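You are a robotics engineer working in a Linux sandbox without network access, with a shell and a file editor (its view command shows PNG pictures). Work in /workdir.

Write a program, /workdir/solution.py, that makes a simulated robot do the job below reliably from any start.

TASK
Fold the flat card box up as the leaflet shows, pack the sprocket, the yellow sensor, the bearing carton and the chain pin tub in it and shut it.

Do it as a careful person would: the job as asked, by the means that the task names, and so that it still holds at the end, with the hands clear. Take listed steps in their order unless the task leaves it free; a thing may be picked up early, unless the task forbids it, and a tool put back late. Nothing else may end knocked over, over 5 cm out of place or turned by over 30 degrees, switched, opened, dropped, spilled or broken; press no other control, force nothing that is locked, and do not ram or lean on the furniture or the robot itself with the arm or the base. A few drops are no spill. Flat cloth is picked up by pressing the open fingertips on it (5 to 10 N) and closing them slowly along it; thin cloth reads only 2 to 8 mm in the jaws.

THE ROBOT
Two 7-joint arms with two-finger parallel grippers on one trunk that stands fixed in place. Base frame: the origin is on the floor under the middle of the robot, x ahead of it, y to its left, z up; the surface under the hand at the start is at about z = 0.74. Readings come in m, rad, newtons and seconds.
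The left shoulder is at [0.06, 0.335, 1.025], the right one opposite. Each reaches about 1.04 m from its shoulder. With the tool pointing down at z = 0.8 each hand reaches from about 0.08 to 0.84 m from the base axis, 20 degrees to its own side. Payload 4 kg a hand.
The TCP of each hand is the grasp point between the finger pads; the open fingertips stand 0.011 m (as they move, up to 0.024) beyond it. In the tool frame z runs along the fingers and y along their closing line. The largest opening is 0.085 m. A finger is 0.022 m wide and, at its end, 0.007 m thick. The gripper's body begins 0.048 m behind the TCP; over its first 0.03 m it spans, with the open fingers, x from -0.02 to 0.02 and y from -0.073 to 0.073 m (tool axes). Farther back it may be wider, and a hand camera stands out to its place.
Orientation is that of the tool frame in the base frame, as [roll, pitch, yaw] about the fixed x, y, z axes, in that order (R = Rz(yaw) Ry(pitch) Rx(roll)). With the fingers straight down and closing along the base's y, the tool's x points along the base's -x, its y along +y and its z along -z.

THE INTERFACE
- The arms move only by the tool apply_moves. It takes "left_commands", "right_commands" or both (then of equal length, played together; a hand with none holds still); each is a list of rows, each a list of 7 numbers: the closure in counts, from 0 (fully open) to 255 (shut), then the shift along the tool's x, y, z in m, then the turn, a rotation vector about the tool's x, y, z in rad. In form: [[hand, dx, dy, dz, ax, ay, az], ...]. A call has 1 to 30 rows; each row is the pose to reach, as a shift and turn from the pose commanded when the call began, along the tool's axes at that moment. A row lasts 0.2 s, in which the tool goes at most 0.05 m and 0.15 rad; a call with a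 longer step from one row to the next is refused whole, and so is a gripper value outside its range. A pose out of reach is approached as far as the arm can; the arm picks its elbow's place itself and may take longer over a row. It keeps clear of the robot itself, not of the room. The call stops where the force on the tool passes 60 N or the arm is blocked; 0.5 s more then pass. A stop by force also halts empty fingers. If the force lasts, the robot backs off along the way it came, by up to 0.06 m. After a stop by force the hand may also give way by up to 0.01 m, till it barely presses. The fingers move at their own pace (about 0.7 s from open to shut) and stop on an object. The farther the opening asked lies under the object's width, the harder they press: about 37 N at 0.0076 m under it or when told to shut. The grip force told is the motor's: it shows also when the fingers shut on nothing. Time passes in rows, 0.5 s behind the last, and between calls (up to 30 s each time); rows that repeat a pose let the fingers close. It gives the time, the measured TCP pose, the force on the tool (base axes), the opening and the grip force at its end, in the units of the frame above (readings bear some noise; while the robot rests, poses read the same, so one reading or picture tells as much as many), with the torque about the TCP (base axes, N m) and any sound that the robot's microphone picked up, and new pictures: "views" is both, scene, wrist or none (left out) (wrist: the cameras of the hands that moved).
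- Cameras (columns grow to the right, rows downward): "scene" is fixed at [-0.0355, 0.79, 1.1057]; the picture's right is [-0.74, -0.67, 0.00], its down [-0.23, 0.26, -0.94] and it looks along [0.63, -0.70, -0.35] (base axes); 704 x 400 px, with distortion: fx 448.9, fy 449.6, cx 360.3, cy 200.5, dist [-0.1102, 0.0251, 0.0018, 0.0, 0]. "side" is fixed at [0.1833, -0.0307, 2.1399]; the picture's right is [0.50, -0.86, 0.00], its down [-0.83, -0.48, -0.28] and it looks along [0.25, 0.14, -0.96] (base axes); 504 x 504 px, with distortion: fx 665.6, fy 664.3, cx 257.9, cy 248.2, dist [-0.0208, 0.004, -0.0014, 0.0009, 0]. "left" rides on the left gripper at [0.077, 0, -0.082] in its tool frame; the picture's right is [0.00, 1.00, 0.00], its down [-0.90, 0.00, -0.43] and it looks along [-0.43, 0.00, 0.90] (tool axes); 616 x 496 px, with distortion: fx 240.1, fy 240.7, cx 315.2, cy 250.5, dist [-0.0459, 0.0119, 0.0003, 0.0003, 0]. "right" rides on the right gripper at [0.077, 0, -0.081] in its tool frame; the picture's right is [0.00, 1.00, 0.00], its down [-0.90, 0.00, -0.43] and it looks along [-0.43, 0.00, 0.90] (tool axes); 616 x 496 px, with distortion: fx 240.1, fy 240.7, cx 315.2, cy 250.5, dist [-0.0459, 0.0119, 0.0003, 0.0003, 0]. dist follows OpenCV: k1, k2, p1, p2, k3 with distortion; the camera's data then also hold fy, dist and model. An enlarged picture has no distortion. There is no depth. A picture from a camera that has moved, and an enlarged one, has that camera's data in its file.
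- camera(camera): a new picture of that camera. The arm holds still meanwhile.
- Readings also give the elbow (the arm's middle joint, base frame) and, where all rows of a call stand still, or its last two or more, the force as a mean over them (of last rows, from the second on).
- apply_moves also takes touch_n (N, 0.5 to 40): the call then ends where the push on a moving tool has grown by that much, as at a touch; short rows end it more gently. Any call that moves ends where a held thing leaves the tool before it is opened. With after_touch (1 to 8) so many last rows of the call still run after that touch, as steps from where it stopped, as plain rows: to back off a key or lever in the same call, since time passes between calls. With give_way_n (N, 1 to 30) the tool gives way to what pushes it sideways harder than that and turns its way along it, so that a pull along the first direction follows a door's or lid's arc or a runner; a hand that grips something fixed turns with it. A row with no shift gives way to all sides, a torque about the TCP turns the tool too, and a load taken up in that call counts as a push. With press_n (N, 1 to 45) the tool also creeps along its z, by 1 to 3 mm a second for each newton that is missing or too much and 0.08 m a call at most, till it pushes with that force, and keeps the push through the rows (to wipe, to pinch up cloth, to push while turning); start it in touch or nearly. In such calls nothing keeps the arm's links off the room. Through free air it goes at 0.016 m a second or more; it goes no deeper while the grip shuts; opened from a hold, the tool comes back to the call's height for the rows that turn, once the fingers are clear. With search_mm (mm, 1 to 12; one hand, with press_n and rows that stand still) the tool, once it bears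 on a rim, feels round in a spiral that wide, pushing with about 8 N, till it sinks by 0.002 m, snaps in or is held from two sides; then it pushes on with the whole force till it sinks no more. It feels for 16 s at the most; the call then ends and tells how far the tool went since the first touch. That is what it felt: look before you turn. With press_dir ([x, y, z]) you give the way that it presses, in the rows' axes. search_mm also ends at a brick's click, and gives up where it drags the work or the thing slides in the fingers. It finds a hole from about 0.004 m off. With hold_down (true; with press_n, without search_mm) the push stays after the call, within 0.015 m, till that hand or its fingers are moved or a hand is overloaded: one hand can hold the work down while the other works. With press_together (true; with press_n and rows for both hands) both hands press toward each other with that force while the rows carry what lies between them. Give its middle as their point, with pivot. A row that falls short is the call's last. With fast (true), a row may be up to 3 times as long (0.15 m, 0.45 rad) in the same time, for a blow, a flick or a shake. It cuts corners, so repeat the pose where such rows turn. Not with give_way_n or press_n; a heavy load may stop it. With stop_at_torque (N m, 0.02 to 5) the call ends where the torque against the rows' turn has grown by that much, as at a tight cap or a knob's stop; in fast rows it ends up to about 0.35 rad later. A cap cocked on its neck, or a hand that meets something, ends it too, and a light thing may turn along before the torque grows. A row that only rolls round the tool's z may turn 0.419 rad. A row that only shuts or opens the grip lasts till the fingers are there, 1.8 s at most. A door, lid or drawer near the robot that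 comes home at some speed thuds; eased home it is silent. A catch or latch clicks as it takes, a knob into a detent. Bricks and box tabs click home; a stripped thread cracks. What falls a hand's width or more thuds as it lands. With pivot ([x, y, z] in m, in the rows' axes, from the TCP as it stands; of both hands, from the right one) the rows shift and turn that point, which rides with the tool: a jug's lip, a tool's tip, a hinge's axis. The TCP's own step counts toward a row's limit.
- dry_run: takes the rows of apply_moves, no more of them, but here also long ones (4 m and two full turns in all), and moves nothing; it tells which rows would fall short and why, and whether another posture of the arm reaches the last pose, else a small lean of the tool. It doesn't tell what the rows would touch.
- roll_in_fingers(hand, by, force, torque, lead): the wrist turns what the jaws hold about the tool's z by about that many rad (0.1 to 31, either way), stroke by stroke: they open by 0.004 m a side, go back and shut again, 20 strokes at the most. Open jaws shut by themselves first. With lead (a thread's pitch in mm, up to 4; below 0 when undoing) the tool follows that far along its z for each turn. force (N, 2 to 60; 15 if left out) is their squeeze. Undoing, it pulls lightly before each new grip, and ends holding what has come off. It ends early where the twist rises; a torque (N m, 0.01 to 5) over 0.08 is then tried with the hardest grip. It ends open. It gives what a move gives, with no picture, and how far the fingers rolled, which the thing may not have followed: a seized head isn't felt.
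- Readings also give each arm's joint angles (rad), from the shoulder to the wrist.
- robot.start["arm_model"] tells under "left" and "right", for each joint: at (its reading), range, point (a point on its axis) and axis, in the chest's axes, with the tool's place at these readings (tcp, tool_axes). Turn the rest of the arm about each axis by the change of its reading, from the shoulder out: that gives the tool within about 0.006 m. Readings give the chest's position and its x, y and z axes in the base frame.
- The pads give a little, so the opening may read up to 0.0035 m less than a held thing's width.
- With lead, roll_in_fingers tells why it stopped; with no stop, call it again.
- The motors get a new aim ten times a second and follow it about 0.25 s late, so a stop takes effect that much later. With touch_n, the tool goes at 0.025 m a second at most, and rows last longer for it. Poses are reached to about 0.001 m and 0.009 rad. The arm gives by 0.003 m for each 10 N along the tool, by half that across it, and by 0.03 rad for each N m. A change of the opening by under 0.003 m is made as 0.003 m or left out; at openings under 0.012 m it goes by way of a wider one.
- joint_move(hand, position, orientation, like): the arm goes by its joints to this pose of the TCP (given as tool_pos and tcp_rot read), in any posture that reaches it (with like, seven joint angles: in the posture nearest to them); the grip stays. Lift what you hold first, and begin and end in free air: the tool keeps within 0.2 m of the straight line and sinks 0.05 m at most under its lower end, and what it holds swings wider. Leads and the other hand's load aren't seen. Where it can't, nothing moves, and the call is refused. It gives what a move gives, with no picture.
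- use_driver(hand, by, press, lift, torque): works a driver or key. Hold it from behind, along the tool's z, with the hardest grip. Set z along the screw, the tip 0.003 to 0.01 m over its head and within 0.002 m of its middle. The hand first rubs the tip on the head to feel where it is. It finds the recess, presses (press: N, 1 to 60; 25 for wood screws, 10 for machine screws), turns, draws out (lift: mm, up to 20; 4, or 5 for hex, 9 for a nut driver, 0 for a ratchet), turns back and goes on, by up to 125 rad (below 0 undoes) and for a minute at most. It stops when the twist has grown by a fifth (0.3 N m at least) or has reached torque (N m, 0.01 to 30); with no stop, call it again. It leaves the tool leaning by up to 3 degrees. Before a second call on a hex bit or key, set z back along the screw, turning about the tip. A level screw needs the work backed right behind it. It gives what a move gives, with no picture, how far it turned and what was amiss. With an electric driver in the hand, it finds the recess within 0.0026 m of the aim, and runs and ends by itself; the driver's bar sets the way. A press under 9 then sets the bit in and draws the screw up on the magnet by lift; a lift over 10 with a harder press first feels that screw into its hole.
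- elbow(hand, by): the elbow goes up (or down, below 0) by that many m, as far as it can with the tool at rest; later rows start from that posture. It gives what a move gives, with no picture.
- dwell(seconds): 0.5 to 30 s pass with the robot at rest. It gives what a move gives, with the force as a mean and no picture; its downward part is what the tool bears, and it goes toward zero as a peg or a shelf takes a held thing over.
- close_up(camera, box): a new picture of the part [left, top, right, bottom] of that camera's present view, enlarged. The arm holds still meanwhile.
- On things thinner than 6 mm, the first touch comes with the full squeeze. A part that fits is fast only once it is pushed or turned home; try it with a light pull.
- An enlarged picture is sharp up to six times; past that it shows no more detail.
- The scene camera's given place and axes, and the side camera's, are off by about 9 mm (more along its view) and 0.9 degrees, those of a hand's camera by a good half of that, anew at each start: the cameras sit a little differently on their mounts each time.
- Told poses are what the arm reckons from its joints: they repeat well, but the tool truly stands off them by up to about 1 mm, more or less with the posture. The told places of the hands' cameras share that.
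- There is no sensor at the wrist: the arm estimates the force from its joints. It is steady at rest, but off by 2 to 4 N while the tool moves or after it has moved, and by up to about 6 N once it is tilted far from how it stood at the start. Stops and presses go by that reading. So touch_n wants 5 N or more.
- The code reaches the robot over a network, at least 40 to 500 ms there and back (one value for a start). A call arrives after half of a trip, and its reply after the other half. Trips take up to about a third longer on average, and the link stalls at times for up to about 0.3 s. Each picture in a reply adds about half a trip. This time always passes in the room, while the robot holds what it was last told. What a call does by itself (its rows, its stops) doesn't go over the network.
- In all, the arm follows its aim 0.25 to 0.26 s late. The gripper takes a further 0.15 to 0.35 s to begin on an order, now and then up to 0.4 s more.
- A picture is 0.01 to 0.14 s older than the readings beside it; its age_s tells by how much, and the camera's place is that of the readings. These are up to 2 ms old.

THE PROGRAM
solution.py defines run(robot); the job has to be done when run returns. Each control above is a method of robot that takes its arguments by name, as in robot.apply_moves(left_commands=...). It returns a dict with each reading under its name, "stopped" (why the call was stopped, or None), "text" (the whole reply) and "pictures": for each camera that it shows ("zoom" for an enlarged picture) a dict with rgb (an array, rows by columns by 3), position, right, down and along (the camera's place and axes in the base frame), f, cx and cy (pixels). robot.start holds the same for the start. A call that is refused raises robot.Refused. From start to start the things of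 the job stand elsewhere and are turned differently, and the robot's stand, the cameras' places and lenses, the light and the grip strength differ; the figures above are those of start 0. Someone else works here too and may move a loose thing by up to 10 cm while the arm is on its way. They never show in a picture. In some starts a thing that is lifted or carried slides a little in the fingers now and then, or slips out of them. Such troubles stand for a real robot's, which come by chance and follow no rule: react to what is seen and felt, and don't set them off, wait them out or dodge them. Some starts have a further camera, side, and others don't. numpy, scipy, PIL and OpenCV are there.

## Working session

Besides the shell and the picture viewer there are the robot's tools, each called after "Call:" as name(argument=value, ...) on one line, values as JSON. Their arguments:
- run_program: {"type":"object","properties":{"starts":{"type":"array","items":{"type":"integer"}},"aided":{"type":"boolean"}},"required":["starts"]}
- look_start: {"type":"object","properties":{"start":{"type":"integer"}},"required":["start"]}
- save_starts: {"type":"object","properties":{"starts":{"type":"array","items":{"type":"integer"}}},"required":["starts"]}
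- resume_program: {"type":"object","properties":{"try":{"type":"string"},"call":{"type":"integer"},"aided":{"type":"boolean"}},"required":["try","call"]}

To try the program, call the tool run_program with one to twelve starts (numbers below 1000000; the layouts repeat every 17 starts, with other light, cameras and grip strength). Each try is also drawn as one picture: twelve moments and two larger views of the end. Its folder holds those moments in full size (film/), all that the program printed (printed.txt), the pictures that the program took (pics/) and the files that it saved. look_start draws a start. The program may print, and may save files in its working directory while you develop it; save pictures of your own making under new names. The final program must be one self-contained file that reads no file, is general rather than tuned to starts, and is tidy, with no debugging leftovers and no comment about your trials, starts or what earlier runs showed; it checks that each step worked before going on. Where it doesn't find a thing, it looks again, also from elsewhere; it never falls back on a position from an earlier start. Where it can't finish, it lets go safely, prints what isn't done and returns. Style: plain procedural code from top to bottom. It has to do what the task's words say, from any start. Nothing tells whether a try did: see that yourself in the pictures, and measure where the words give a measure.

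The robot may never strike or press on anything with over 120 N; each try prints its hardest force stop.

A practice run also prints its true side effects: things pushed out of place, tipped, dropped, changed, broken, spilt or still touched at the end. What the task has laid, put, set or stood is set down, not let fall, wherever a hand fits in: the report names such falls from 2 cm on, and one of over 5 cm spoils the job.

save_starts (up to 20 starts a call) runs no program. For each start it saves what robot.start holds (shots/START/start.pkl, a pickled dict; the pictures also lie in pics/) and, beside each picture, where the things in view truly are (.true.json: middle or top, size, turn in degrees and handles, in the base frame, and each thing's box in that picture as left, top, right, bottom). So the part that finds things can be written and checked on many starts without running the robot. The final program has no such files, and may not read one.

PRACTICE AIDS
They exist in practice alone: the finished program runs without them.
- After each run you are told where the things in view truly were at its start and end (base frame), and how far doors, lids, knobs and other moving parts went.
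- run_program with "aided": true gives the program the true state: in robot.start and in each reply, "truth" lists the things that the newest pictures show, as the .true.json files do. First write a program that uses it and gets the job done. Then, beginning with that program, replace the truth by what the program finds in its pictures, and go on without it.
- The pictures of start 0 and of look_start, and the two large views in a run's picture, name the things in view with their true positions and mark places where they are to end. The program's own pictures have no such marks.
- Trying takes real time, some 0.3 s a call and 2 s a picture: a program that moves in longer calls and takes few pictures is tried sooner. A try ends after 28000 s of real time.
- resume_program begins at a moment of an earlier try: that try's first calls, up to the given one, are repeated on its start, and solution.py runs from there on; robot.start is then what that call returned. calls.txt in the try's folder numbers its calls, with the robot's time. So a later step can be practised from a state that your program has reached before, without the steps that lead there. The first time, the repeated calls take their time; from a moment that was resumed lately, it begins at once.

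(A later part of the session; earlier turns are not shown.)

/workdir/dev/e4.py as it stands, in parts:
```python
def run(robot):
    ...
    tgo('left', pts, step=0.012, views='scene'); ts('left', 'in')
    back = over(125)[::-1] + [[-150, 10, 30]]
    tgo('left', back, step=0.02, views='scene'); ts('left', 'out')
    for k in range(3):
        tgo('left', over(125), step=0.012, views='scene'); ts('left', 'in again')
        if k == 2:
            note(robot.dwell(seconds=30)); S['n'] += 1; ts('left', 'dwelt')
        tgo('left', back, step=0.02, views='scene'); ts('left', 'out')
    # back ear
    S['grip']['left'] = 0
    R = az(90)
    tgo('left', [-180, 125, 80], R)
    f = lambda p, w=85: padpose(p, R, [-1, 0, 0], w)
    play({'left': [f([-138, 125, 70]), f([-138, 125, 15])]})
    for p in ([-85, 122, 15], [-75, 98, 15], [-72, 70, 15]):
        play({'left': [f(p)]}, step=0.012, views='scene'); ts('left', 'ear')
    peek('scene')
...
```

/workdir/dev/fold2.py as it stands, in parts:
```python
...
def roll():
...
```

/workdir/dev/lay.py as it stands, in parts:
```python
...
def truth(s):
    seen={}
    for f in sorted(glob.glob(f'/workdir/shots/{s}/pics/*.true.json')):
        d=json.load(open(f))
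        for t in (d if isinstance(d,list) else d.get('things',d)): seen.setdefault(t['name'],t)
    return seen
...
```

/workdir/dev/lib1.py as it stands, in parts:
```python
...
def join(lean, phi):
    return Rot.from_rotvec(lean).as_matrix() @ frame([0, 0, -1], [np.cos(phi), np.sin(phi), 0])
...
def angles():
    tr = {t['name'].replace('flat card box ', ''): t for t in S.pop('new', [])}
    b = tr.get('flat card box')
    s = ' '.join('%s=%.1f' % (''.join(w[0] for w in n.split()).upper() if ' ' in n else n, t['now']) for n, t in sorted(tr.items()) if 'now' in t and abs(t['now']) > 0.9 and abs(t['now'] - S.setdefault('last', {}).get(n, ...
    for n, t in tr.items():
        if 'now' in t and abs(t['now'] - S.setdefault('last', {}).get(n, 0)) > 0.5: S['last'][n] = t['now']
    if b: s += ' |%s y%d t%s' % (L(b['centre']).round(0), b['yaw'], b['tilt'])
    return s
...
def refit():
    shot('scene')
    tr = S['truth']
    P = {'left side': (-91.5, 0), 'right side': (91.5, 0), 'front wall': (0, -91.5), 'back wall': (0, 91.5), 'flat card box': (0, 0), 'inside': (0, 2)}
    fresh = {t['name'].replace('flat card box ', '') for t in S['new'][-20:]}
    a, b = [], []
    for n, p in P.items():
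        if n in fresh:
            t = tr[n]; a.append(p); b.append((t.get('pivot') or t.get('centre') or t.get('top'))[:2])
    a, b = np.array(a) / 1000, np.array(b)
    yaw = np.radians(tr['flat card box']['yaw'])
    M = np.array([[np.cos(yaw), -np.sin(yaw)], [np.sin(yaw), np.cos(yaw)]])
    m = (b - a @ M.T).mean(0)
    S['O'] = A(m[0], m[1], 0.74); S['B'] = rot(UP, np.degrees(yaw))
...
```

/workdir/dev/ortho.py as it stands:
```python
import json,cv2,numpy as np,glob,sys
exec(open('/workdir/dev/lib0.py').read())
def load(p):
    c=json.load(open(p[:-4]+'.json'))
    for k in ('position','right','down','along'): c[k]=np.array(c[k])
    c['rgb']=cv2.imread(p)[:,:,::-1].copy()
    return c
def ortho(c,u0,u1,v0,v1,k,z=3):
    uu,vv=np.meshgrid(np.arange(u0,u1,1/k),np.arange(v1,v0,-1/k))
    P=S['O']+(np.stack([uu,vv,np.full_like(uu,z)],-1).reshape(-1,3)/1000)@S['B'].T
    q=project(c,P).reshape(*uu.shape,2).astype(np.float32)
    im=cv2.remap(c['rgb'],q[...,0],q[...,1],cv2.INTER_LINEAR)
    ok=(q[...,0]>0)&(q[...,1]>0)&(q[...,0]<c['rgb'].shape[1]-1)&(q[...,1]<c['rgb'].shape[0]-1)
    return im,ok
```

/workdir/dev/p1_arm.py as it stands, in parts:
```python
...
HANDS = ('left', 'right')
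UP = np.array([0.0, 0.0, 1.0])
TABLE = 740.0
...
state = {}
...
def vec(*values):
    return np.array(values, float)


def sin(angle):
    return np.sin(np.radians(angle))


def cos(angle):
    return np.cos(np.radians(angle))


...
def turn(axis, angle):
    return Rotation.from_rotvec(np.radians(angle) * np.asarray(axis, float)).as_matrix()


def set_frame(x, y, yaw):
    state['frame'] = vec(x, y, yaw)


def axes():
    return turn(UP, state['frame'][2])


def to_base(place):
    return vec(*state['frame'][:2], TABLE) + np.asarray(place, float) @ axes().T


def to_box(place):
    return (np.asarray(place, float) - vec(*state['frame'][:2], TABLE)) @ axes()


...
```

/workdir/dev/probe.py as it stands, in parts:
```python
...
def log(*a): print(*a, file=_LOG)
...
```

View /workdir/tmp/m.png

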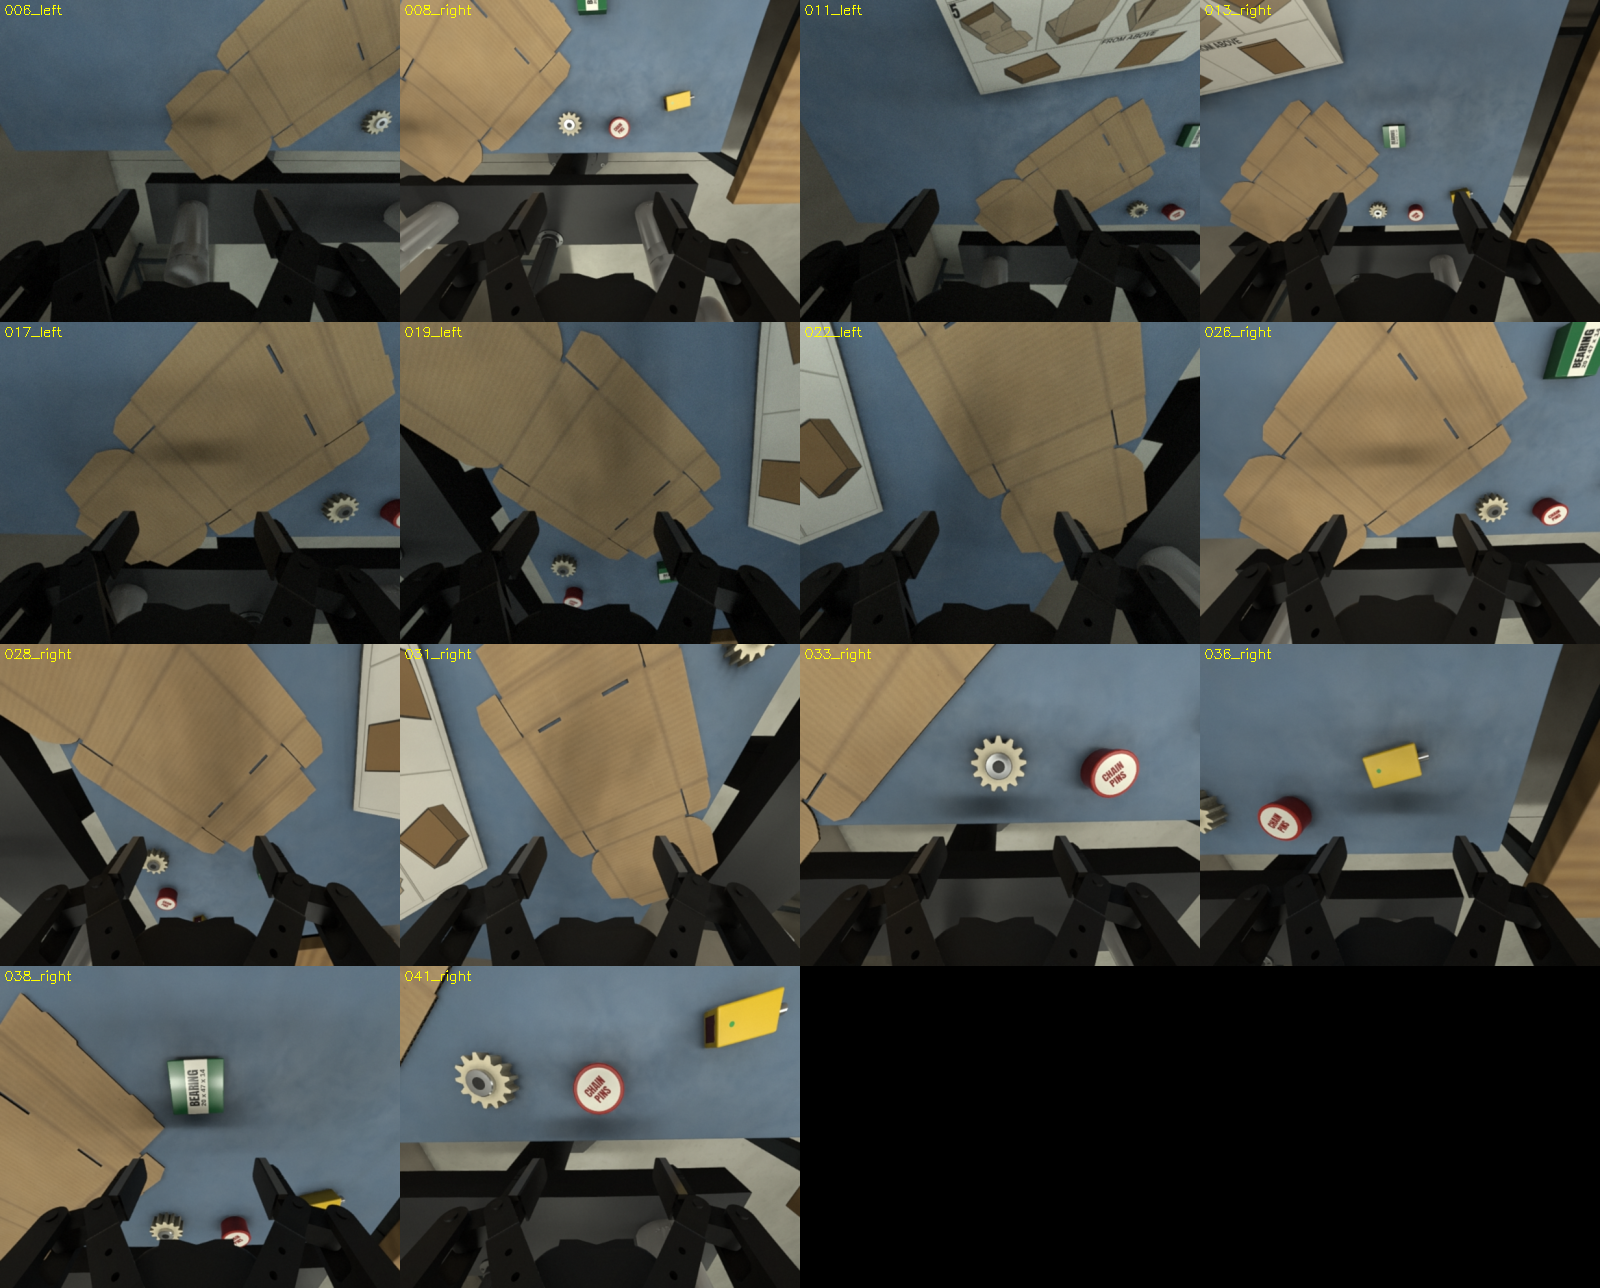

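```bash
cd /workdir; cat > tmp/col2.py <<'E'
import sys,glob,json,pickle,cv2,numpy as np
sys.path.insert(0,'dev')
from lay import truth
exec(open('dev/p1_arm.py').read())
def proj(c,P):
    d=np.atleast_2d(P)-c['position']; z=d@c['along']; return np.column_stack([c['f']*(d@c['right'])/z+c['cx'],c['fy']*(d@c['down'])/z+c['cy']])
rows={}
for s in range(57):
    T=truth(s); d=pickle.load(open(f'shots/{s}/start.pkl','rb'))
    for h in HANDS:
        c=d['pictures'][h]; K=np.array([[c['f'],0,c['cx']],[0,c['fy'],c['cy']],[0,0,1]])
        rgb=cv2.GaussianBlur(cv2.undistort(c['rgb'],K,np.array(c['dist'],float)).astype(np.float32),(0,0),0.8)+4
        tone=np.log(rgb[...,0]/rgb[...,2]); lum=rgb.mean(2)
        ok=lum>35; ok[300:]=False
        t0=np.percentile(tone[ok],5); m=ok&(tone<t0+0.25)
        ref=np.median(rgb[m],0); n=rgb/ref
        a=np.log(n[...,0]/n[...,2]); b=np.log(n[...,1])-0.5*np.log(n[...,0]*n[...,2]); l=n.mean(2)
        rows.setdefault('ref',[]).append([np.log(ref[0]/ref[2]),np.log(ref[1])-.5*np.log(ref[0]*ref[2]),ref.mean(),m.mean()])
        def samp(name,P):
            q=proj(c,P).round().astype(int); k=(q[:,0]>5)&(q[:,0]<610)&(q[:,1]>5)&(q[:,1]<280); q=q[k]
            for x,y in q: rows.setdefault(name,[]).append([a[y,x],b[y,x],l[y,x]])
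        bx=T['flat card box']; B=turn(UP,bx['yaw']); O=np.array(bx['centre'])
        samp('card',O+np.array([[u,v,2] for u in (-70,0,70) for v in (-170,-50,50,150,280)])/1000@B.T)
        its=[T[n] for n in ('sprocket','yellow sensor','bearing carton','chain pin tub') if n in T]
        for t in its:
            C=np.array(t['centre']); B=turn(UP,t['yaw']); 
            if t['name']=='sprocket': samp('spr',C+np.array([[17*cos(k),17*sin(k),4] for k in range(0,360,60)])/1000)
            if t['name']=='yellow sensor': samp('yel',C+np.array([[0,k,10] for k in (-8,0,8)])/1000@B.T)
            if t['name']=='bearing carton': samp('carX',C+np.array([[k,0,10] for k in (-19,19)])/1000@B.T); samp('carY',C+np.array([[0,k,10] for k in (-19,19)])/1000@B.T)
            if t['name']=='chain pin tub': samp('rim',C+np.array([[22*cos(k),22*sin(k),13] for k in range(0,360,60)])/1000)
        P=np.array([[x,y,0.74] for x in np.arange(0.4,0.62,0.04) for y in np.arange(-0.34,0.0,0.04)])
        P=np.array([p for p in P if all(np.linalg.norm(p-t['centre'])>0.075 for t in its) and ((p-O)@turn(UP,bx['yaw']))[1]<-0.22])
        if len(P): samp('table',P)
np.set_printoptions(precision=2,suppress=True,linewidth=200)
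for k,v in rows.items():
    v=np.array(v); print(k,len(v)); print(np.percentile(v,[0.2,2,10,50,90,98,99.8],axis=0).T)
E
python3 tmp/col2.py
```

```text
ref 114
[[ -0.59  -0.48  -0.4   -0.29  -0.21  -0.15  -0.14]
 [ -0.02  -0.01  -0.     0.01   0.03   0.04   0.05]
 [ 70.8   76.97  83.26 101.41 120.6  126.88 135.35]
 [  0.14   0.17   0.2    0.31   0.37   0.4    0.42]]
card 1095
[[0.74 0.75 0.77 0.79 0.81 0.83 0.84]
 [0.03 0.04 0.04 0.05 0.06 0.07 0.07]
 [0.88 0.95 1.01 1.14 1.27 1.36 1.43]]
yel 251
[[0.97 1.11 1.16 1.53 2.2  2.53 2.59]
 [0.24 0.25 0.27 0.44 0.76 0.89 0.92]
 [0.93 1.18 1.28 1.49 1.65 1.71 1.81]]
carX 178
[[ 0.03  0.04  0.25  0.36  0.4   0.41  0.43]
 [-0.01 -0.    0.01  0.02  0.06  0.33  0.56]
 [ 0.38  0.68  0.91  1.66  2.16  2.29  2.46]]
carY 176
[[-0.1  -0.08 -0.04  0.06  0.29  0.37  0.43]
 [-0.01  0.03  0.08  0.41  0.62  0.68  0.7 ]
 [ 0.3   0.34  0.57  0.71  1.47  1.88  2.14]]
rim 503
[[-0.02  0.    0.07  0.49  1.12  1.44  1.58]
 [-0.63 -0.58 -0.42 -0.1   0.    0.01  0.02]
 [ 0.34  0.4   0.59  1.08  2.07  2.29  2.5 ]]
table 1930
[[-0.05 -0.04 -0.02  0.01  0.04  0.05  0.09]
 [-0.02 -0.01 -0.01 -0.    0.01  0.01  0.02]
 [ 0.82  0.86  0.9   1.    1.12  1.19  1.29]]
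spr 463
[[ 0.02  0.17  0.34  0.48  0.53  0.57  0.64]
 [-0.02 -0.01  0.01  0.04  0.05  0.06  0.08]
 [ 0.48  0.65  0.95  1.57  1.89  2.12  2.63]]
```

```bash
cd /workdir; cat > dev/p2_see.py <<'E'

# ---------------------------------------------------------------- the box and the parts

CARD = 3.0


def mirrored(half):
    return half + [(-u, v) for u, v in half[::-1]]


def panels():
    """The blank as it lies flat: for each panel its parent, a point on its crease, the way out from there and its outline."""
    found = {
        'floor': (None, (0, 0), (0, 1), mirrored([(91.5, 91.5), (91.5, -91.5)])),
        'front wall': ('floor', (0, -91.5), (0, -1), mirrored([(93, -91.5), (93, -139.3)])),
        'wall top': ('front wall', (0, -139.3), (0, -1), mirrored([(88.5, -139.3), (88.5, -146.3)])),
        'inner wall': ('wall top', (0, -146.3), (0, -1), mirrored(
            [(88.5, -146.3), (86, -191.5), (67, -191.5), (65, -194.5), (34, -194.5), (32, -191.5)])),
        'back wall': ('floor', (0, 91.5), (0, 1), mirrored([(93, 91.5), (93, 139.5)])),
        'lid': ('back wall', (0, 139.5), (0, 1), mirrored([(87.5, 139.5), (87.5, 310)])),
        'tuck': ('lid', (0, 310), (0, 1), mirrored([(82, 310), (72, 350)]))}
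    for side, sign in (('near', -1), ('far', 1)):
        for name, parent, crease, out, outline in (
                ('side', 'floor', (91.5, 0), (1, 0), [(91.5, -88), (139.5, -88), (139.5, 88), (91.5, 88)]),
                ('front ear', side + ' side', (0, -88), (0, -1), [(94.5, -88), (138, -88), (138, -127), (128, -147), (94.5, -147)]),
                ('back ear', side + ' side', (0, 88), (0, 1), [(94.5, 88), (138, 88), (138, 123), (128, 143), (94.5, 143)]),
                ('wing', 'lid', (87, 0), (1, 0),
                 [(87, 144.5), (95, 146), (103, 151), (111, 159), (119, 171.5), (127, 187), (127, 286), (87, 303)])):
            found[f'{side} {name}'] = (parent, (sign * crease[0], crease[1]), (sign * out[0], out[1]),
                                       [(sign * u, v) for u, v in outline])
    return {name: (parent, vec(*crease, CARD / 2), vec(*out, 0), np.array([(u, v, CARD / 2) for u, v in outline]))
            for name, (parent, crease, out, outline) in found.items()}


PANELS = panels()

# width, length and height of each part, and whether it is round
PARTS = {'sprocket': (52, 52, 24, True), 'yellow sensor': (32, 54, 21, False),
         'bearing carton': (52, 52, 20, False), 'chain pin tub': (48, 48, 27, True)}


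def folded(angles):
    """The rotation and shift of each panel when the creases are bent by `angles`."""
    placed = {}
    for name, (parent, crease, out, _) in PANELS.items():
        rotation, shift = placed.get(parent, (np.eye(3), np.zeros(3)))
        bend = turn(np.cross(out, UP), angles[name]) if angles.get(name) else np.eye(3)
        placed[name] = rotation @ bend, shift + rotation @ (crease - bend @ crease)
    return placed


# ---------------------------------------------------------------- seeing

def look(hand):
    """A picture from a hand's camera, free of distortion and with its colours taken relative to the table's."""
    picture = call('camera', camera=hand)['pictures'][hand]
    lens = np.array([[picture['f'], 0, picture['cx']], [0, picture.get('fy', picture['f']), picture['cy']], [0, 0, 1]])
    rgb = cv2.undistort(np.ascontiguousarray(picture['rgb']), lens, vec(*picture.get('dist', [0] * 5)))
    rgb = cv2.GaussianBlur(rgb.astype(np.float32), (0, 0), 0.8) + 4
    warmth = np.log(rgb[..., 0] / rgb[..., 2])
    lit = (rgb.mean(2) > 35) & (rgb[..., 1] < rgb[..., 2] * 1.2)
    bluest = lit & (warmth < np.percentile(warmth[lit], 10) + 0.15)
    return {'hand': hand, 'lens': lens, 'rgb': rgb / np.median(rgb[bluest], axis=0), 'place': 1000 * vec(*picture['position']),
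            'axes': np.column_stack([picture['right'], picture['down'], picture['along']])}


def colours(rgb):
    """Masks of what the pixels show."""
    red, green, blue = np.moveaxis(np.log(np.maximum(rgb, 0.01)), -1, 0)
    warmth, tint, light = red - blue, green - (red + blue) / 2, rgb.mean(-1)
    return {'table': (abs(warmth) < 0.17) & (abs(tint) < 0.07) & (light > 0.3),
            'card': (abs(warmth - 0.8) < 0.18) & (abs(tint - 0.04) < 0.1) & (light > 0.25),
            'yellow': (warmth > 0.9) & (tint > 0.17),
            'green': (warmth < 0.55) & (tint > 0.12) & (light > 0.25),
            'red': (warmth > 0.6) & (tint < -0.12),
            'cream': (abs(warmth - 0.5) < 0.12) & (abs(tint - 0.04) < 0.07) & (light > 1.1)}


def camera(view):
    """The camera's place and axes in the box's frame, with the error of its mount taken out."""
    mount = state['mount'][view['hand']]
    return to_box(view['place'] + view['axes'] @ mount[:3]), axes().T @ view['axes'] @ turn(mount[3:], 1)


def project(view, points):
    place, frame = camera(view)
    seen = (points - place) @ frame
    return (seen / np.maximum(seen[..., 2:], 10) @ view['lens'].T)[..., :2]


def sample(image, pixels):
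    return cv2.remap(image, pixels.astype(np.float32), None, cv2.INTER_LINEAR)


def ground(xs, ys, height=0.0):
    """A level grid of places in the base frame, one row for each x, given in the box's frame."""
    x, y = np.meshgrid(xs, ys, indexing='ij')
    return to_box(np.stack([x, y, np.full(x.shape, TABLE + height)], axis=-1))


def silhouette(view, angles):
    """The pixels that the box covers when its creases are bent by `angles`."""
    covered = np.zeros(view['rgb'].shape[:2], np.uint8)
    for name, (rotation, shift) in folded(angles).items():
        for face in (-CARD / 2, CARD / 2):
            pixels = project(view, (PANELS[name][3] + face * UP) @ rotation.T + shift)
            cv2.fillPoly(covered, [np.round(16 * pixels).astype(np.int32)], 1, shift=4)
    return covered


def edge_points(view, span):
    """Points on the box's outline, each with the pixel up to `span` away where card is seen to meet table."""
    eye = camera(view)[0]
    covered = silhouette(view, state['angles']).astype(np.float32)
    offsets = np.arange(-span - 3, span + 3.1, 0.5)
    found = []
    for name, (rotation, shift) in folded(state['angles']).items():
        corners = PANELS[name][3]
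        points, normals = [], []
        for start, end in zip(corners, np.roll(corners, -1, axis=0)):
            count = int(np.linalg.norm(end - start) / 8)
            normal = np.cross(end - start, UP) / np.linalg.norm(end - start)
            points += [start + (end - start) * (k + 0.5) / count for k in range(count)]
            normals += [normal * np.sign(normal @ (start - corners.mean(0)))] * count
        points, normals = np.array(points), np.array(normals)
        to_eye = (eye - shift) @ rotation - points
        points[:, 2] += CARD / 2 * np.sign(to_eye[:, 2]) * ((to_eye * normals).sum(1) < 0)
        pixels, outer, ahead = (project(view, (points + step) @ rotation.T + shift) for step in (0, normals, np.cross(normals, UP)))
        across = (ahead - pixels)[:, ::-1] * [1, -1]
        across *= np.sign(((outer - pixels) * across).sum(1, keepdims=True)) / (np.linalg.norm(across, axis=1, keepdims=True) + 1e-9)
        profile = sample(view['rgb'], pixels[:, None] + offsets[:, None] * across[:, None])
        shows, warmth = colours(profile), profile[..., 0] - profile[..., 2]
        drop = (warmth[:, 4:-8] - warmth[:, 8:-4]) * (shows['card'][:, :-12] & shows['table'][:, 12:])
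        best = drop.argmax(1)
        weight = drop ** 4 * (abs(np.arange(drop.shape[1]) - best[:, None]) < 4)
        offset = weight @ offsets[6:-6] / (weight.sum(1) + 1e-12)
        good = (drop.max(1) > 0.08) & (sample(covered, (pixels + 3 * across)[None])[0] == 0)
        if good.any():
            found.append((name, points[good], across[good], (pixels + offset[:, None] * across)[good]))
    return found


def fit(views, creases=(), spans=(8, 4, 3), mount=None):
    """Shift the box's model, bend the named creases and correct a camera's mount till the outline matches the pictures.

    Returns how many points of the outline agree.
    """
    start = vec(*state['frame'], *(state['angles'].get(name, 0) for name in creases), *(state['mount'][mount] if mount else ()))
    doubt = vec(10, 10, 3, *[5] * len(creases), *([4, 4, 4, 0.5, 0.5, 0.5] if mount else ()))

    def misses(change, edges):
        values = start + change
        set_frame(*values[:3])
        state['angles'].update(zip(creases, values[3:]))
        if mount:
            state['mount'][mount] = values[-6:]
        placed = folded(state['angles'])
        return np.concatenate([change / doubt] + [
            ((project(view, points @ placed[name][0].T + placed[name][1]) - pixels) * across).sum(1)
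            for view, (name, points, across, pixels) in edges])

    change = np.zeros(len(start))
    for span in spans:
        edges = [(view, edge) for view in views for edge in edge_points(view, span)]
        change = least_squares(misses, change, args=(edges,), x_scale=doubt, loss='cauchy', f_scale=span / 4, max_nfev=12).x
        agreeing = int((abs(misses(change, edges)[len(start):]) < 1.5).sum())
    return agreeing


def likeliest_angle(view, crease, angles):
    """The one of `angles` at which the box covers the most card and the least table in the picture."""
    shows = colours(view['rgb'])
    gain = shows['card'].astype(np.float32) - shows['table']
    return float(max(angles, key=lambda angle: (gain * silhouette(view, {**state['angles'], crease: angle})).sum()))


def map_of(views, xs, ys):
    """How often each cell of a grid on the table is seen as card and as bare table."""
    seen = [colours(sample(view['rgb'], project(view, ground(xs, ys)))) for view in views]
    return sum(shows['card'] * 1 for shows in seen), sum(shows['table'] * 1 for shows in seen)


def find_blank(views):
    """Set the box's frame on the flat blank and tell whether it was found."""
    cell = 5
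    xs, ys = np.arange(-200, 1300, cell), np.arange(-900, 1200, cell)
    card, table = map_of(views, xs, ys)
    gain = np.sign(card - table).astype(np.float32)
    matches = []
    for yaw in range(-180, 180, 3):
        shape = np.zeros((161, 161), np.uint8)
        for _, _, _, outline in PANELS.values():
            cv2.fillPoly(shape, [np.round((outline @ turn(UP, yaw).T)[:, 1::-1] / cell + 80).astype(np.int32)], 1)
        template = 2.0 * shape - cv2.dilate(shape, np.ones((9, 9), np.uint8))
        _, score, _, (column, row) = cv2.minMaxLoc(cv2.matchTemplate(gain, template.astype(np.float32), cv2.TM_CCORR))
        matches.append((score / abs(template).sum(), xs[row + 80], ys[column + 80], yaw))
    score, *frame = max(matches)
    set_frame(*frame)
    return score > 0.55 and fit(views, spans=(10, 6)) > 40


def find_parts(view):
    """The parts that stand free in a picture: for each its place in the base frame, its yaw and how slanted the view of it is."""
    eye = to_base(camera(view)[0])
    xs, ys = (np.arange(-450, 450, 1.5) + middle for middle in eye[:2])
    pixels = project(view, ground(xs, ys, 13))
    shows = colours(sample(view['rgb'], pixels))
    box = sample(cv2.dilate(silhouette(view, state['angles']), np.ones((9, 9), np.uint8)), pixels) > 0
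    things = (~shows['table'] & ~(shows['card'] & box)).astype(np.uint8)
    things = cv2.morphologyEx(things, cv2.MORPH_OPEN, cv2.getStructuringElement(cv2.MORPH_ELLIPSE, (3, 3)))
    found = {}
    for contour in cv2.findContours(things, cv2.RETR_LIST, cv2.CHAIN_APPROX_NONE)[0]:
        if not 1100 < cv2.contourArea(contour) * 1.5 ** 2 < 5200:
            continue
        blob = cv2.drawContours(np.zeros_like(things), [contour], 0, 1, -1)
        blob = cv2.morphologyEx(blob, cv2.MORPH_OPEN, np.ones((7, 7), np.uint8)) > 0
        if blob.sum() < 400:
            continue
        share = {colour: shows[colour][blob].mean() for colour in shows}
        name = ('yellow sensor' if share['yellow'] > 0.3 else 'chain pin tub' if share['red'] > 0.08 else
                'bearing carton' if share['green'] > 0.08 else 'sprocket' if share['cream'] > 0.2 else None)
        rows, columns = np.nonzero(blob)
        cells = np.column_stack([xs[rows], ys[columns]]).astype(np.float32)
        middle, sides, yaw = cv2.minAreaRect(cells)
        if name and max(sides) < 90:
            slant = np.linalg.norm(middle - eye[:2]) / (eye[2] - TABLE)
            found[name] = (vec(*middle, TABLE), yaw if sides[0] < sides[1] else yaw + 90, slant)
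    return found

E
cat > dev/off.py <<'E'
import sys,glob,json,pickle,time
exec(open('/workdir/dev/p1_arm.py').read()); exec(open('/workdir/dev/p2_see.py').read())
np.set_printoptions(precision=1,suppress=True,linewidth=200)
def view_of(pic,hand):
    global call
    call=lambda *a,**k:{'pictures':{hand:pic}}
    return look(hand)
def load_run(d):
    meta=pickle.load(open(d+'/meta.pkl','rb'))
    fs=[f for f in sorted(glob.glob(d+'/pics/*.png')) if '/000_' not in f and ('left' in f[-9:] or 'right' in f[-10:])]
    out=[]
    for m,f in zip(meta,fs):
        pic=dict(m['cam']); pic['rgb']=cv2.imread(f)[:,:,::-1].copy(); v=view_of(pic,m['hand']); v.update(meta=m,file=f,raw=pic['rgb'],tag=m['tag']); out.append(v)
    return out
def reset():
    state.clear(); state.update(mount={h:np.zeros(6) for h in HANDS},angles={}); set_frame(0,0,0)
def overlay(v,span=3):
    im=np.clip(v['rgb']*[90,105,125],0,255).astype(np.uint8)[:,:,::-1].copy()
    im=cv2.resize(im,None,fx=2,fy=2)
    for n,(R,t) in folded(state['angles']).items():
        cv2.polylines(im,[np.round((project(v,PANELS[n][3]@R.T+t)*2+0.5)*16).astype(np.int32)],True,(255,255,0),1,cv2.LINE_AA,4)
    for n,p,a,px in edge_points(v,span):
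        for q in px: cv2.circle(im,tuple(np.round(q*2+0.5).astype(int)),2,(0,0,255),-1)
    return im
E
cat > tmp/t1.py <<'E'
exec(open('/workdir/dev/off.py').read())
for d in sorted(glob.glob('/workdir/runs/036*')):
    V=load_run(d); reset(); T=V[-1]['meta']['truth']; b=T['flat card box']
    sv=[v for v in V if v['tag']=='survey']
    t=time.time(); ok=find_blank(sv); print(d[-8:],ok,state['frame'],b['centre'],b['yaw'],'%.1fs'%(time.time()-t))
    for h in HANDS:
        vs=[v for v in V if v['tag'] in('calib','survey') and v['hand']==h]
        t=time.time(); n=fit(vs,spans=(14,8,4,3),mount=h); print('  ',h,n,state['frame'].round(2).tolist(),state['mount'][h].round(2).tolist(),'%.1fs'%(time.time()-t))
        f=state['frame'].copy()
        for v in vs:
            set_frame(*f); n=fit([v]); print('      ',v['tag'],n,(state['frame']-f).round(2).tolist(),end='')
        print(); set_frame(*f)
    for v in V:
        if v['hand']=='right':
            print('    ',v['tag'][:6],' '.join('%s%s y%.0f s%.1f'%(n[:3],(p[:2]-1000*np.array(T[n]['centre'][:2])).round(1),(y-T[n]['yaw']+90)%180-90,s) for n,(p,y,s) in find_parts(v).items()))
cv2.imwrite('/workdir/tmp/m.png',overlay(V[7]))
E
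python3 tmp/t1.py
```

```text
_start17 True [521.7 108.4  32.3] [0.524, 0.112, 0.741] 34.0 0.4s
   left 411 [521.38, 111.82, 33.29] [0.27, 5.25, 2.01, -0.25, -0.86, 0.18] 0.7s
       survey 57 [-1.41, 1.82, 0.03]       survey 118 [0.45, -0.01, 0.01]       calib 75 [0.39, -0.6, -0.02]       calib 94 [-0.01, -0.05, 0.02]       calib 72 [-0.56, 0.66, -0.09]
   right 410 [523.64, 110.11, 33.65] [-2.79, -0.51, -1.6, 0.61, 0.21, 0.25] 0.7s
       survey 36 [0.15, -0.18, -0.06]       survey 102 [-0.15, 0.2, 0.06]       calib 92 [0.14, -0.2, -0.0]       calib 86 [0.01, 0.09, -0.1]       calib 94 [-0.06, 0.11, 0.01]
     survey bea[-0.7 -0.7] y1 s0.1
     survey spr[-2.7 -3.1] y-47 s0.4 yel[-3.8  1.3] y-1 s0.2 cha[-2.5 -1.6] y86 s0.3 bea[-0.5 -0.5] y89 s0.6
     calib 
     calib spr[-3.6  0.3] y43 s1.2 yel[-4.3  2.5] y0 s1.2 bea[-0.1  3. ] y-0 s1.5
     calib 
     sprock spr[-0.4 -0.9] y43 s0.1
     yellow yel[-5.8  1.4] y-0 s0.2 cha[-1.5 -5.6] y-49 s0.7
     bearin bea[-3.  -0.2] y90 s0.2
     chain  yel[-5.3  1.5] y-1 s0.6 cha[-3.8 -1.3] y-4 s0.2 bea[-1.  -0.5] y90 s1.0
_start22 True [456.5  84.7  39.7] [0.459, 0.078, 0.741] 40.0 0.5s
   left 475 [458.02, 78.36, 39.97] [6.95, 3.55, 4.41, 0.24, -0.36, 0.05] 0.8s
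       survey 82 [-1.19, 1.02, -0.01]       survey 120 [0.68, -0.01, -0.02]       calib 88 [0.73, -0.88, -0.0]       calib 107 [-0.09, 0.08, 0.01]       calib 86 [-0.23, 0.21, -0.04]
   right 465 [459.09, 78.67, 40.38] [2.76, 0.82, -4.74, 0.52, 0.57, 0.3] 0.6s
       survey 51 [0.12, -0.04, -0.03]       survey 118 [0.26, -0.36, 0.06]       calib 101 [0.03, 0.05, 0.03]       calib 92 [-0.04, 0.15, -0.15]       calib 106 [-0.75, 0.9, -0.01]
     survey yel[-1.1  4.1] y-0 s0.4 spr[0.9 0. ] y69 s0.3 cha[-1.9  0. ] y-46 s0.2
     survey bea[0.4 1.1] y88 s0.3 spr[ 3.1 -0.4] y-21 s0.9 cha[-1.9 -0.4] y-46 s0.9
     calib spr[1.7 2. ] y69 s0.9 cha[-1.7 -2.8] y10 s1.3
     calib cha[-1.3 -2.3] y17 s1.5
     calib 
     sprock spr[-0.9  0.8] y-21 s0.2 cha[-4.4 -2.2] y44 s0.7
     yellow yel[-2.9  5.5] y0 s0.2 cha[-2.   5.7] y89 s1.0
     bearin bea[-1.7  0.8] y-2 s0.2
     chain  yel[-2.4  5.4] y-0 s0.7 spr[-0.3 -0.8] y69 s0.7 cha[-3.1  1.4] y44 s0.2
_start29 True [585.9 364.8 -30.8] [0.586, 0.368, 0.741] -31.0 0.2s
   left 549 [586.76, 367.46, -30.68] [-2.59, -1.47, 3.33, 0.02, 0.41, -0.26] 0.5s
       survey 58 [-0.81, -0.73, 0.03]       survey 163 [0.28, -0.17, 0.01]       calib 106 [-0.22, -0.39, -0.05]       calib 115 [0.01, 0.32, -0.08]       calib 116 [0.49, 0.41, 0.14]
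   right 316 [585.91, 366.07, -30.86] [3.03, 1.78, -6.53, -0.12, 0.14, 0.09] 0.4s
       survey 18 [0.71, -0.38, 0.07]       survey 56 [0.11, -0.13, -0.02]       calib 59 [-0.02, 0.11, 0.02]       calib 59 [0.06, -0.09, -0.03]       calib 126 [-0.04, -0.05, -0.0]
     survey yel[-0.2  1.4] y-1 s0.2 spr[ 1.4 -2.8] y-7 s0.8
     survey cha[-2.2  1.6] y87 s0.4 bea[ 1.  -1.1] y89 s0.7 yel[-1.3  1.4] y-1 s0.5 spr[ 1.5 -2.2] y-7 s1.0
     calib bea[ 0.6 -2.1] y0 s0.6 spr[ 1.9 -0.4] y-7 s0.3
     calib spr[ 0.8 -1. ] y-7 s0.5
     calib spr[ 0.9 -0.3] y-7 s0.1
     sprock spr[0.6 0.3] y-7 s0.2
     yellow yel[-2.   1.9] y-1 s0.2
     bearin bea[-0.9 -1.3] y-90 s0.2
     chain  cha[-2.2 -1. ] y42 s0.2 yel[-0.8  0.5] y-1 s1.1 spr[ 4.1 -5.1] y-7 s1.4
```

```bash
cd /workdir; cat > tmp/t2.py <<'E'
exec(open('/workdir/dev/off.py').read())
res={}
for d in sorted(glob.glob('/workdir/runs/036*')):
    V=load_run(d); reset(); find_blank([v for v in V if v['tag']=='survey'])
    for h in HANDS:
        vs=[v for v in V if v['tag'] in('calib','survey') and v['hand']==h]
        fit(vs,spans=(14,8,4,3),mount=h); f=state['frame'].copy(); m=state['mount'][h].copy()
        for v in vs:
            if v['tag']!='calib': continue
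            set_frame(*f); state['mount'][h]=m.copy(); fit([v],spans=(3,))
            for n,p,a,px in edge_points(v,3):
                r=((px-project(v,p))*a).sum(1); C=PANELS[n][3]
                for q,ri,ai in zip(p,r,a):
                    k=np.argmin([np.linalg.norm(q[:2]-s[:2])+np.linalg.norm(q[:2]-e[:2])-np.linalg.norm(e-s) for s,e in zip(C,np.roll(C,-1,0))])
                    e=C[(k+1)%len(C)]-C[k]; nn=np.cross(e,UP)/np.linalg.norm(e); nn*=np.sign(nn@(C[k]-C.mean(0)))
                    sc=((project(v,q+nn)-project(v,q))*ai).sum()
                    res.setdefault((n.replace('near ','').replace('far ',''),k),[]).append((ri/sc,ri,q[2]==1.5))
        set_frame(*f); state['mount'][h]=m
    if '22' in d: cv2.imwrite('/workdir/tmp/m.png',overlay(V[7])[:800])
for k,r in sorted(res.items()):
    r=np.array(r); s=r[:,2]>0
    print(k,len(r),'hidden face %.2f mm %.2f px sd %.2f (%d)'%(np.median(r[~s,0]),np.median(r[~s,1]),r[~s,1].std(),(~s).sum()) if (~s).any() else '', '| seen face %.2f mm (%d)'%(np.median(r[s,0]),s.sum()) if s.any() else '')
E
python3 tmp/t2.py
```

```text
('back ear', np.int64(1)) 88 hidden face -0.41 mm -0.43 px sd 0.19 (88) 
('back ear', np.int64(2)) 43 hidden face -0.27 mm -0.33 px sd 0.35 (43) 
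('back ear', np.int64(3)) 76 hidden face 0.15 mm 0.16 px sd 0.60 (76) 
('back wall', np.int64(1)) 2 hidden face 1.10 mm 1.41 px sd 0.51 (2) 
('front ear', np.int64(1)) 100 hidden face -0.46 mm -0.43 px sd 0.18 (100) 
('front ear', np.int64(2)) 48 hidden face -0.11 mm -0.10 px sd 0.35 (48) 
('front ear', np.int64(3)) 88 hidden face 0.53 mm 0.45 px sd 0.61 (66) | seen face 0.07 mm (22)
('front ear', np.int64(4)) 10  | seen face -0.50 mm (10)
('front wall', np.int64(1)) 3 hidden face 3.09 mm 1.86 px sd 0.39 (3) 
('inner wall', np.int64(0)) 54 hidden face 0.11 mm 0.12 px sd 0.19 (54) 
('inner wall', np.int64(1)) 18 hidden face 0.21 mm 0.16 px sd 0.31 (14) | seen face 0.07 mm (4)
('inner wall', np.int64(3)) 25 hidden face 0.24 mm 0.18 px sd 0.28 (19) | seen face 0.02 mm (6)
('inner wall', np.int64(5)) 80 hidden face 0.22 mm 0.24 px sd 0.55 (64) | seen face 0.09 mm (16)
('inner wall', np.int64(7)) 30 hidden face 0.14 mm 0.18 px sd 0.46 (24) | seen face 0.09 mm (6)
('inner wall', np.int64(9)) 20 hidden face 0.16 mm 0.15 px sd 0.18 (16) | seen face 0.14 mm (4)
('inner wall', np.int64(10)) 59 hidden face 0.16 mm 0.10 px sd 0.30 (59) 
('lid', np.int64(0)) 8 hidden face 0.40 mm 0.33 px sd 0.39 (8) 
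('lid', np.int64(1)) 9 hidden face 1.74 mm 0.91 px sd 0.92 (9) 
('lid', np.int64(2)) 3 hidden face 0.25 mm 0.34 px sd 0.29 (3) 
('side', np.int64(1)) 608 hidden face -0.07 mm -0.07 px sd 0.16 (608) 
('tuck', np.int64(0)) 50 hidden face 0.02 mm 0.02 px sd 0.59 (50) 
('tuck', np.int64(1)) 42 hidden face 0.50 mm 0.20 px sd 0.54 (42) 
('wing', np.int64(0)) 15  | seen face -1.27 mm (15)
('wing', np.int64(1)) 12 hidden face -1.30 mm -1.41 px sd 0.12 (2) | seen face -1.18 mm (10)
('wing', np.int64(2)) 22 hidden face -1.21 mm -1.39 px sd 0.35 (7) | seen face -1.31 mm (15)
('wing', np.int64(3)) 14 hidden face -1.23 mm -1.14 px sd 0.21 (6) | seen face -1.10 mm (8)
('wing', np.int64(4)) 26 hidden face -0.86 mm -0.77 px sd 0.32 (16) | seen face -1.42 mm (10)
('wing', np.int64(5)) 144 hidden face 0.05 mm 0.05 px sd 0.23 (144) 
('wing', np.int64(6)) 59 hidden face 2.40 mm 1.33 px sd 0.71 (59) 
```

View /workdir/tmp/m.png

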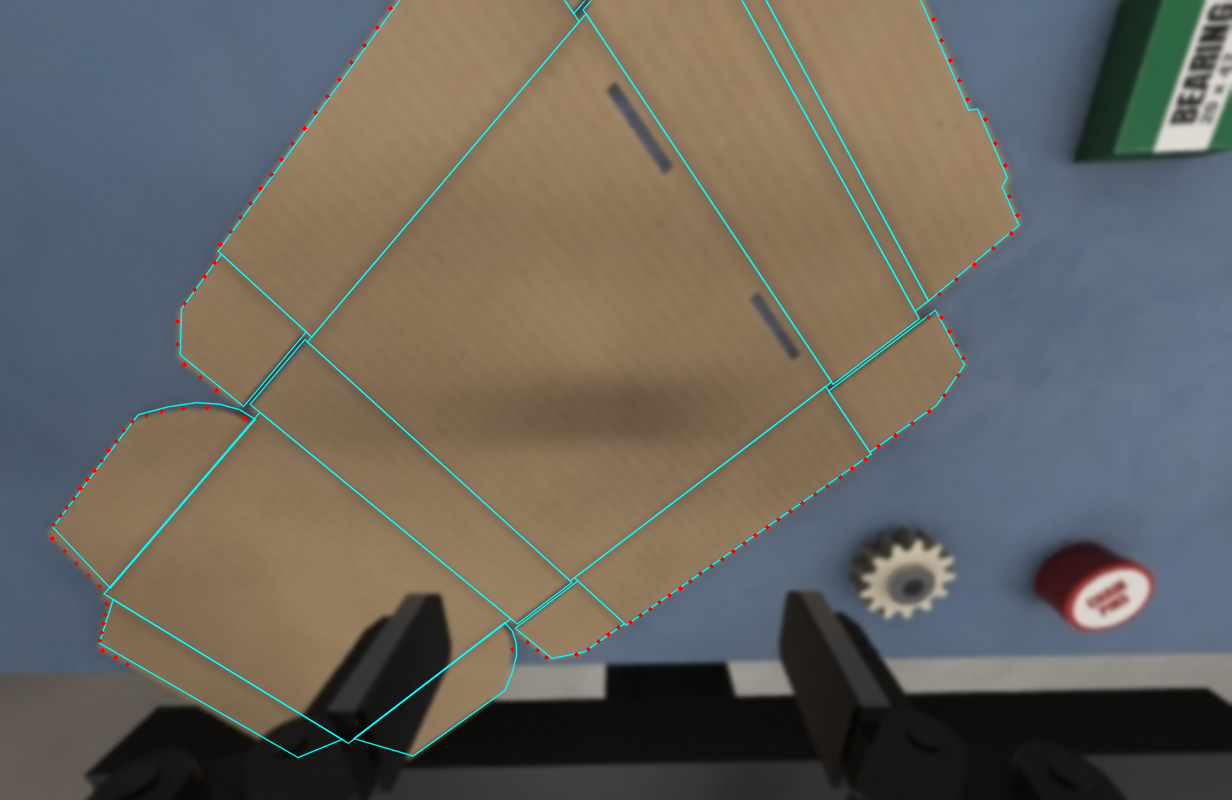

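```bash
cd /workdir; sed -i 's/\[(87, 144.5), (95, 146), (103, 151), (111, 159), (119, 171.5), (127, 187), (127, 286), (87, 303)\]/[(87, 145.5), (95, 147.5), (103, 152.5), (111, 161), (119, 174), (127, 189), (127, 288.5), (87, 305.5)]/; s/(138, /(137.5, /g' dev/p2_see.py; python3 tmp/t2.py | grep "wing\|tuck\|ear" | cut -c1-110
cat >> dev/off.py <<'E'
def true_frame(T):
    a,b=[],[]
    for n,(par,cr,out,ol) in PANELS.items():
        tn={'tuck':'lid flap','floor':'flat card box'}.get(n,n.replace('near','left').replace('far','right').replace(' wing',' lid wing'))
        t=T.get(tn)
        if not t or abs(t.get('now',0))>0.5: continue
        if n in ('front wall','back wall','near side','far side','lid','tuck','wall top','inner wall'): a.append(cr[:2]); b.append(t['pivot'][:2])
        if n=='floor': a.append([0,0]); b.append(t['centre'][:2])
    a=np.array(a); b=1000*np.array(b); ca,cb=a-a.mean(0),b-b.mean(0)
    yaw=np.degrees(np.arctan2((ca[:,0]*cb[:,1]-ca[:,1]*cb[:,0]).sum(),(ca*cb).sum()))
    return np.r_[b.mean(0)-turn(UP,yaw)[:2,:2]@a.mean(0),yaw]
E
cat > tmp/t1.py <<'E'
exec(open('/workdir/dev/off.py').read())
for d in sorted(glob.glob('/workdir/runs/036*')):
    V=load_run(d); reset(); T=V[-1]['meta']['truth']; tf=true_frame(T)
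    find_blank([v for v in V if v['tag']=='survey']); print(d[-8:],tf)
    for h in HANDS:
      for tags in (('calib','survey'),('calib',)):
        vs=[v for v in V if v['tag'] in tags and v['hand']==h]; state['mount'][h]=np.zeros(6)
        n=fit(vs,spans=(14,8,4,3),mount=h); print('  ',h,n,(state['frame']-tf).round(2).tolist(),state['mount'][h].round(2).tolist(),end=' |')
        f=state['frame'].copy()
        for v in vs[-3:]:
            set_frame(*f); n=fit([v]); print((state['frame']-tf).round(1).tolist(),end='')
        print(); set_frame(*f)
E
python3 tmp/t1.py
```

```text
('back ear', np.int64(1)) 88 hidden face -0.00 mm -0.01 px sd 0.16 (88) 
('back ear', np.int64(2)) 43 hidden face -0.09 mm -0.07 px sd 0.30 (43) 
('back ear', np.int64(3)) 81 hidden face 0.37 mm 0.34 px sd 0.38 (81) 
('front ear', np.int64(1)) 100 hidden face -0.03 mm -0.03 px sd 0.15 (100) 
('front ear', np.int64(2)) 48 hidden face -0.00 mm -0.00 px sd 0.28 (48) 
('front ear', np.int64(3)) 92 hidden face 0.50 mm 0.40 px sd 0.66 (70) | seen face 0.10 mm (22)
('front ear', np.int64(4)) 10  | seen face -0.46 mm (10)
('tuck', np.int64(0)) 50 hidden face 0.05 mm 0.03 px sd 0.55 (50) 
('tuck', np.int64(1)) 42 hidden face 0.95 mm 0.41 px sd 0.37 (42) 
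('wing', np.int64(0)) 16  | seen face -0.13 mm (16)
('wing', np.int64(1)) 16 hidden face -0.07 mm -0.08 px sd 0.07 (2) | seen face -0.15 mm (14)
('wing', np.int64(2)) 22 hidden face -0.24 mm -0.26 px sd 0.24 (8) | seen face -0.39 mm (14)
('wing', np.int64(3)) 13 hidden face -0.09 mm -0.07 px sd 0.17 (5) | seen face -0.15 mm (8)
('wing', np.int64(4)) 26 hidden face -0.08 mm -0.10 px sd 0.15 (14) | seen face -0.21 mm (12)
('wing', np.int64(5)) 142 hidden face -0.05 mm -0.03 px sd 0.19 (142) 
('wing', np.int64(6)) 59 hidden face 0.48 mm 0.25 px sd 0.43 (59) 
_start17 [523.5 111.8  33.6]
   left 434 [-1.94, -0.19, -0.25] [0.19, 5.34, 2.11, -0.25, -0.82, 0.14] |[-1.9, -0.4, -0.3][-1.9, -0.2, -0.3][-1.9, -0.3, -0.3]
   left 254 [-1.87, -0.21, -0.21] [-0.32, 5.11, 2.07, -0.27, -0.71, 0.09] |[-1.8, -0.4, -0.2][-1.9, -0.1, -0.2][-1.7, -0.4, -0.3]
   right 422 [0.14, -1.7, 0.05] [-2.81, -0.88, -1.64, 0.55, 0.21, 0.25] |[0.2, -1.8, 0.1][0.1, -1.6, 0.0][0.2, -1.7, 0.1]
   right 285 [0.2, -1.78, 0.21] [-3.59, -1.04, -1.7, 0.53, 0.38, 0.16] |[0.3, -1.9, 0.2][0.1, -1.6, 0.1][0.1, -1.6, 0.2]
_start22 [459.   78.2  40.1]
   left 501 [-0.73, -0.04, -0.08] [6.9, 3.41, 4.64, 0.21, -0.32, -0.0] |[-0.5, -0.4, -0.1][-0.8, 0.0, -0.1][-0.8, -0.0, -0.1]
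   left 295 [-0.77, 0.03, -0.07] [7.17, 4.09, 4.69, 0.35, -0.37, -0.03] |[-0.7, -0.2, -0.1][-0.8, 0.1, -0.1][-0.7, -0.0, -0.1]
   right 483 [0.06, 0.53, 0.3] [3.05, 0.76, -4.61, 0.52, 0.53, 0.25] |[0.1, 0.6, 0.3][-0.0, 0.7, 0.2][-0.3, 0.9, 0.3]
   right 318 [-0.05, 0.6, 0.65] [2.05, 0.73, -4.6, 0.54, 0.8, -0.01] |[0.0, 0.6, 0.7][-0.1, 0.8, 0.5][-0.1, 0.7, 0.6]
_start29 [586.  367.9 -30.8]
   left 574 [0.54, -0.69, 0.11] [-2.35, -1.67, 3.42, -0.03, 0.35, -0.21] |[0.4, -0.8, 0.1][0.6, -0.3, 0.0][0.9, -0.5, 0.2]
   left 349 [0.17, -0.4, -0.3] [-1.75, -1.14, 3.46, 0.08, 0.11, 0.14] |[0.0, -0.7, -0.3][0.2, -0.2, -0.4][0.4, -0.4, -0.2]
   right 318 [-0.2, -1.87, -0.01] [3.18, 1.74, -6.25, -0.12, 0.11, 0.06] |[-0.2, -1.8, -0.0][-0.2, -1.9, -0.0][-0.2, -1.9, -0.0]
   right 246 [0.52, -2.39, -0.23] [3.06, 1.69, -6.32, -0.15, 0.08, 0.29] |[0.6, -2.3, -0.3][0.6, -2.5, -0.3][0.4, -2.5, -0.2]
```

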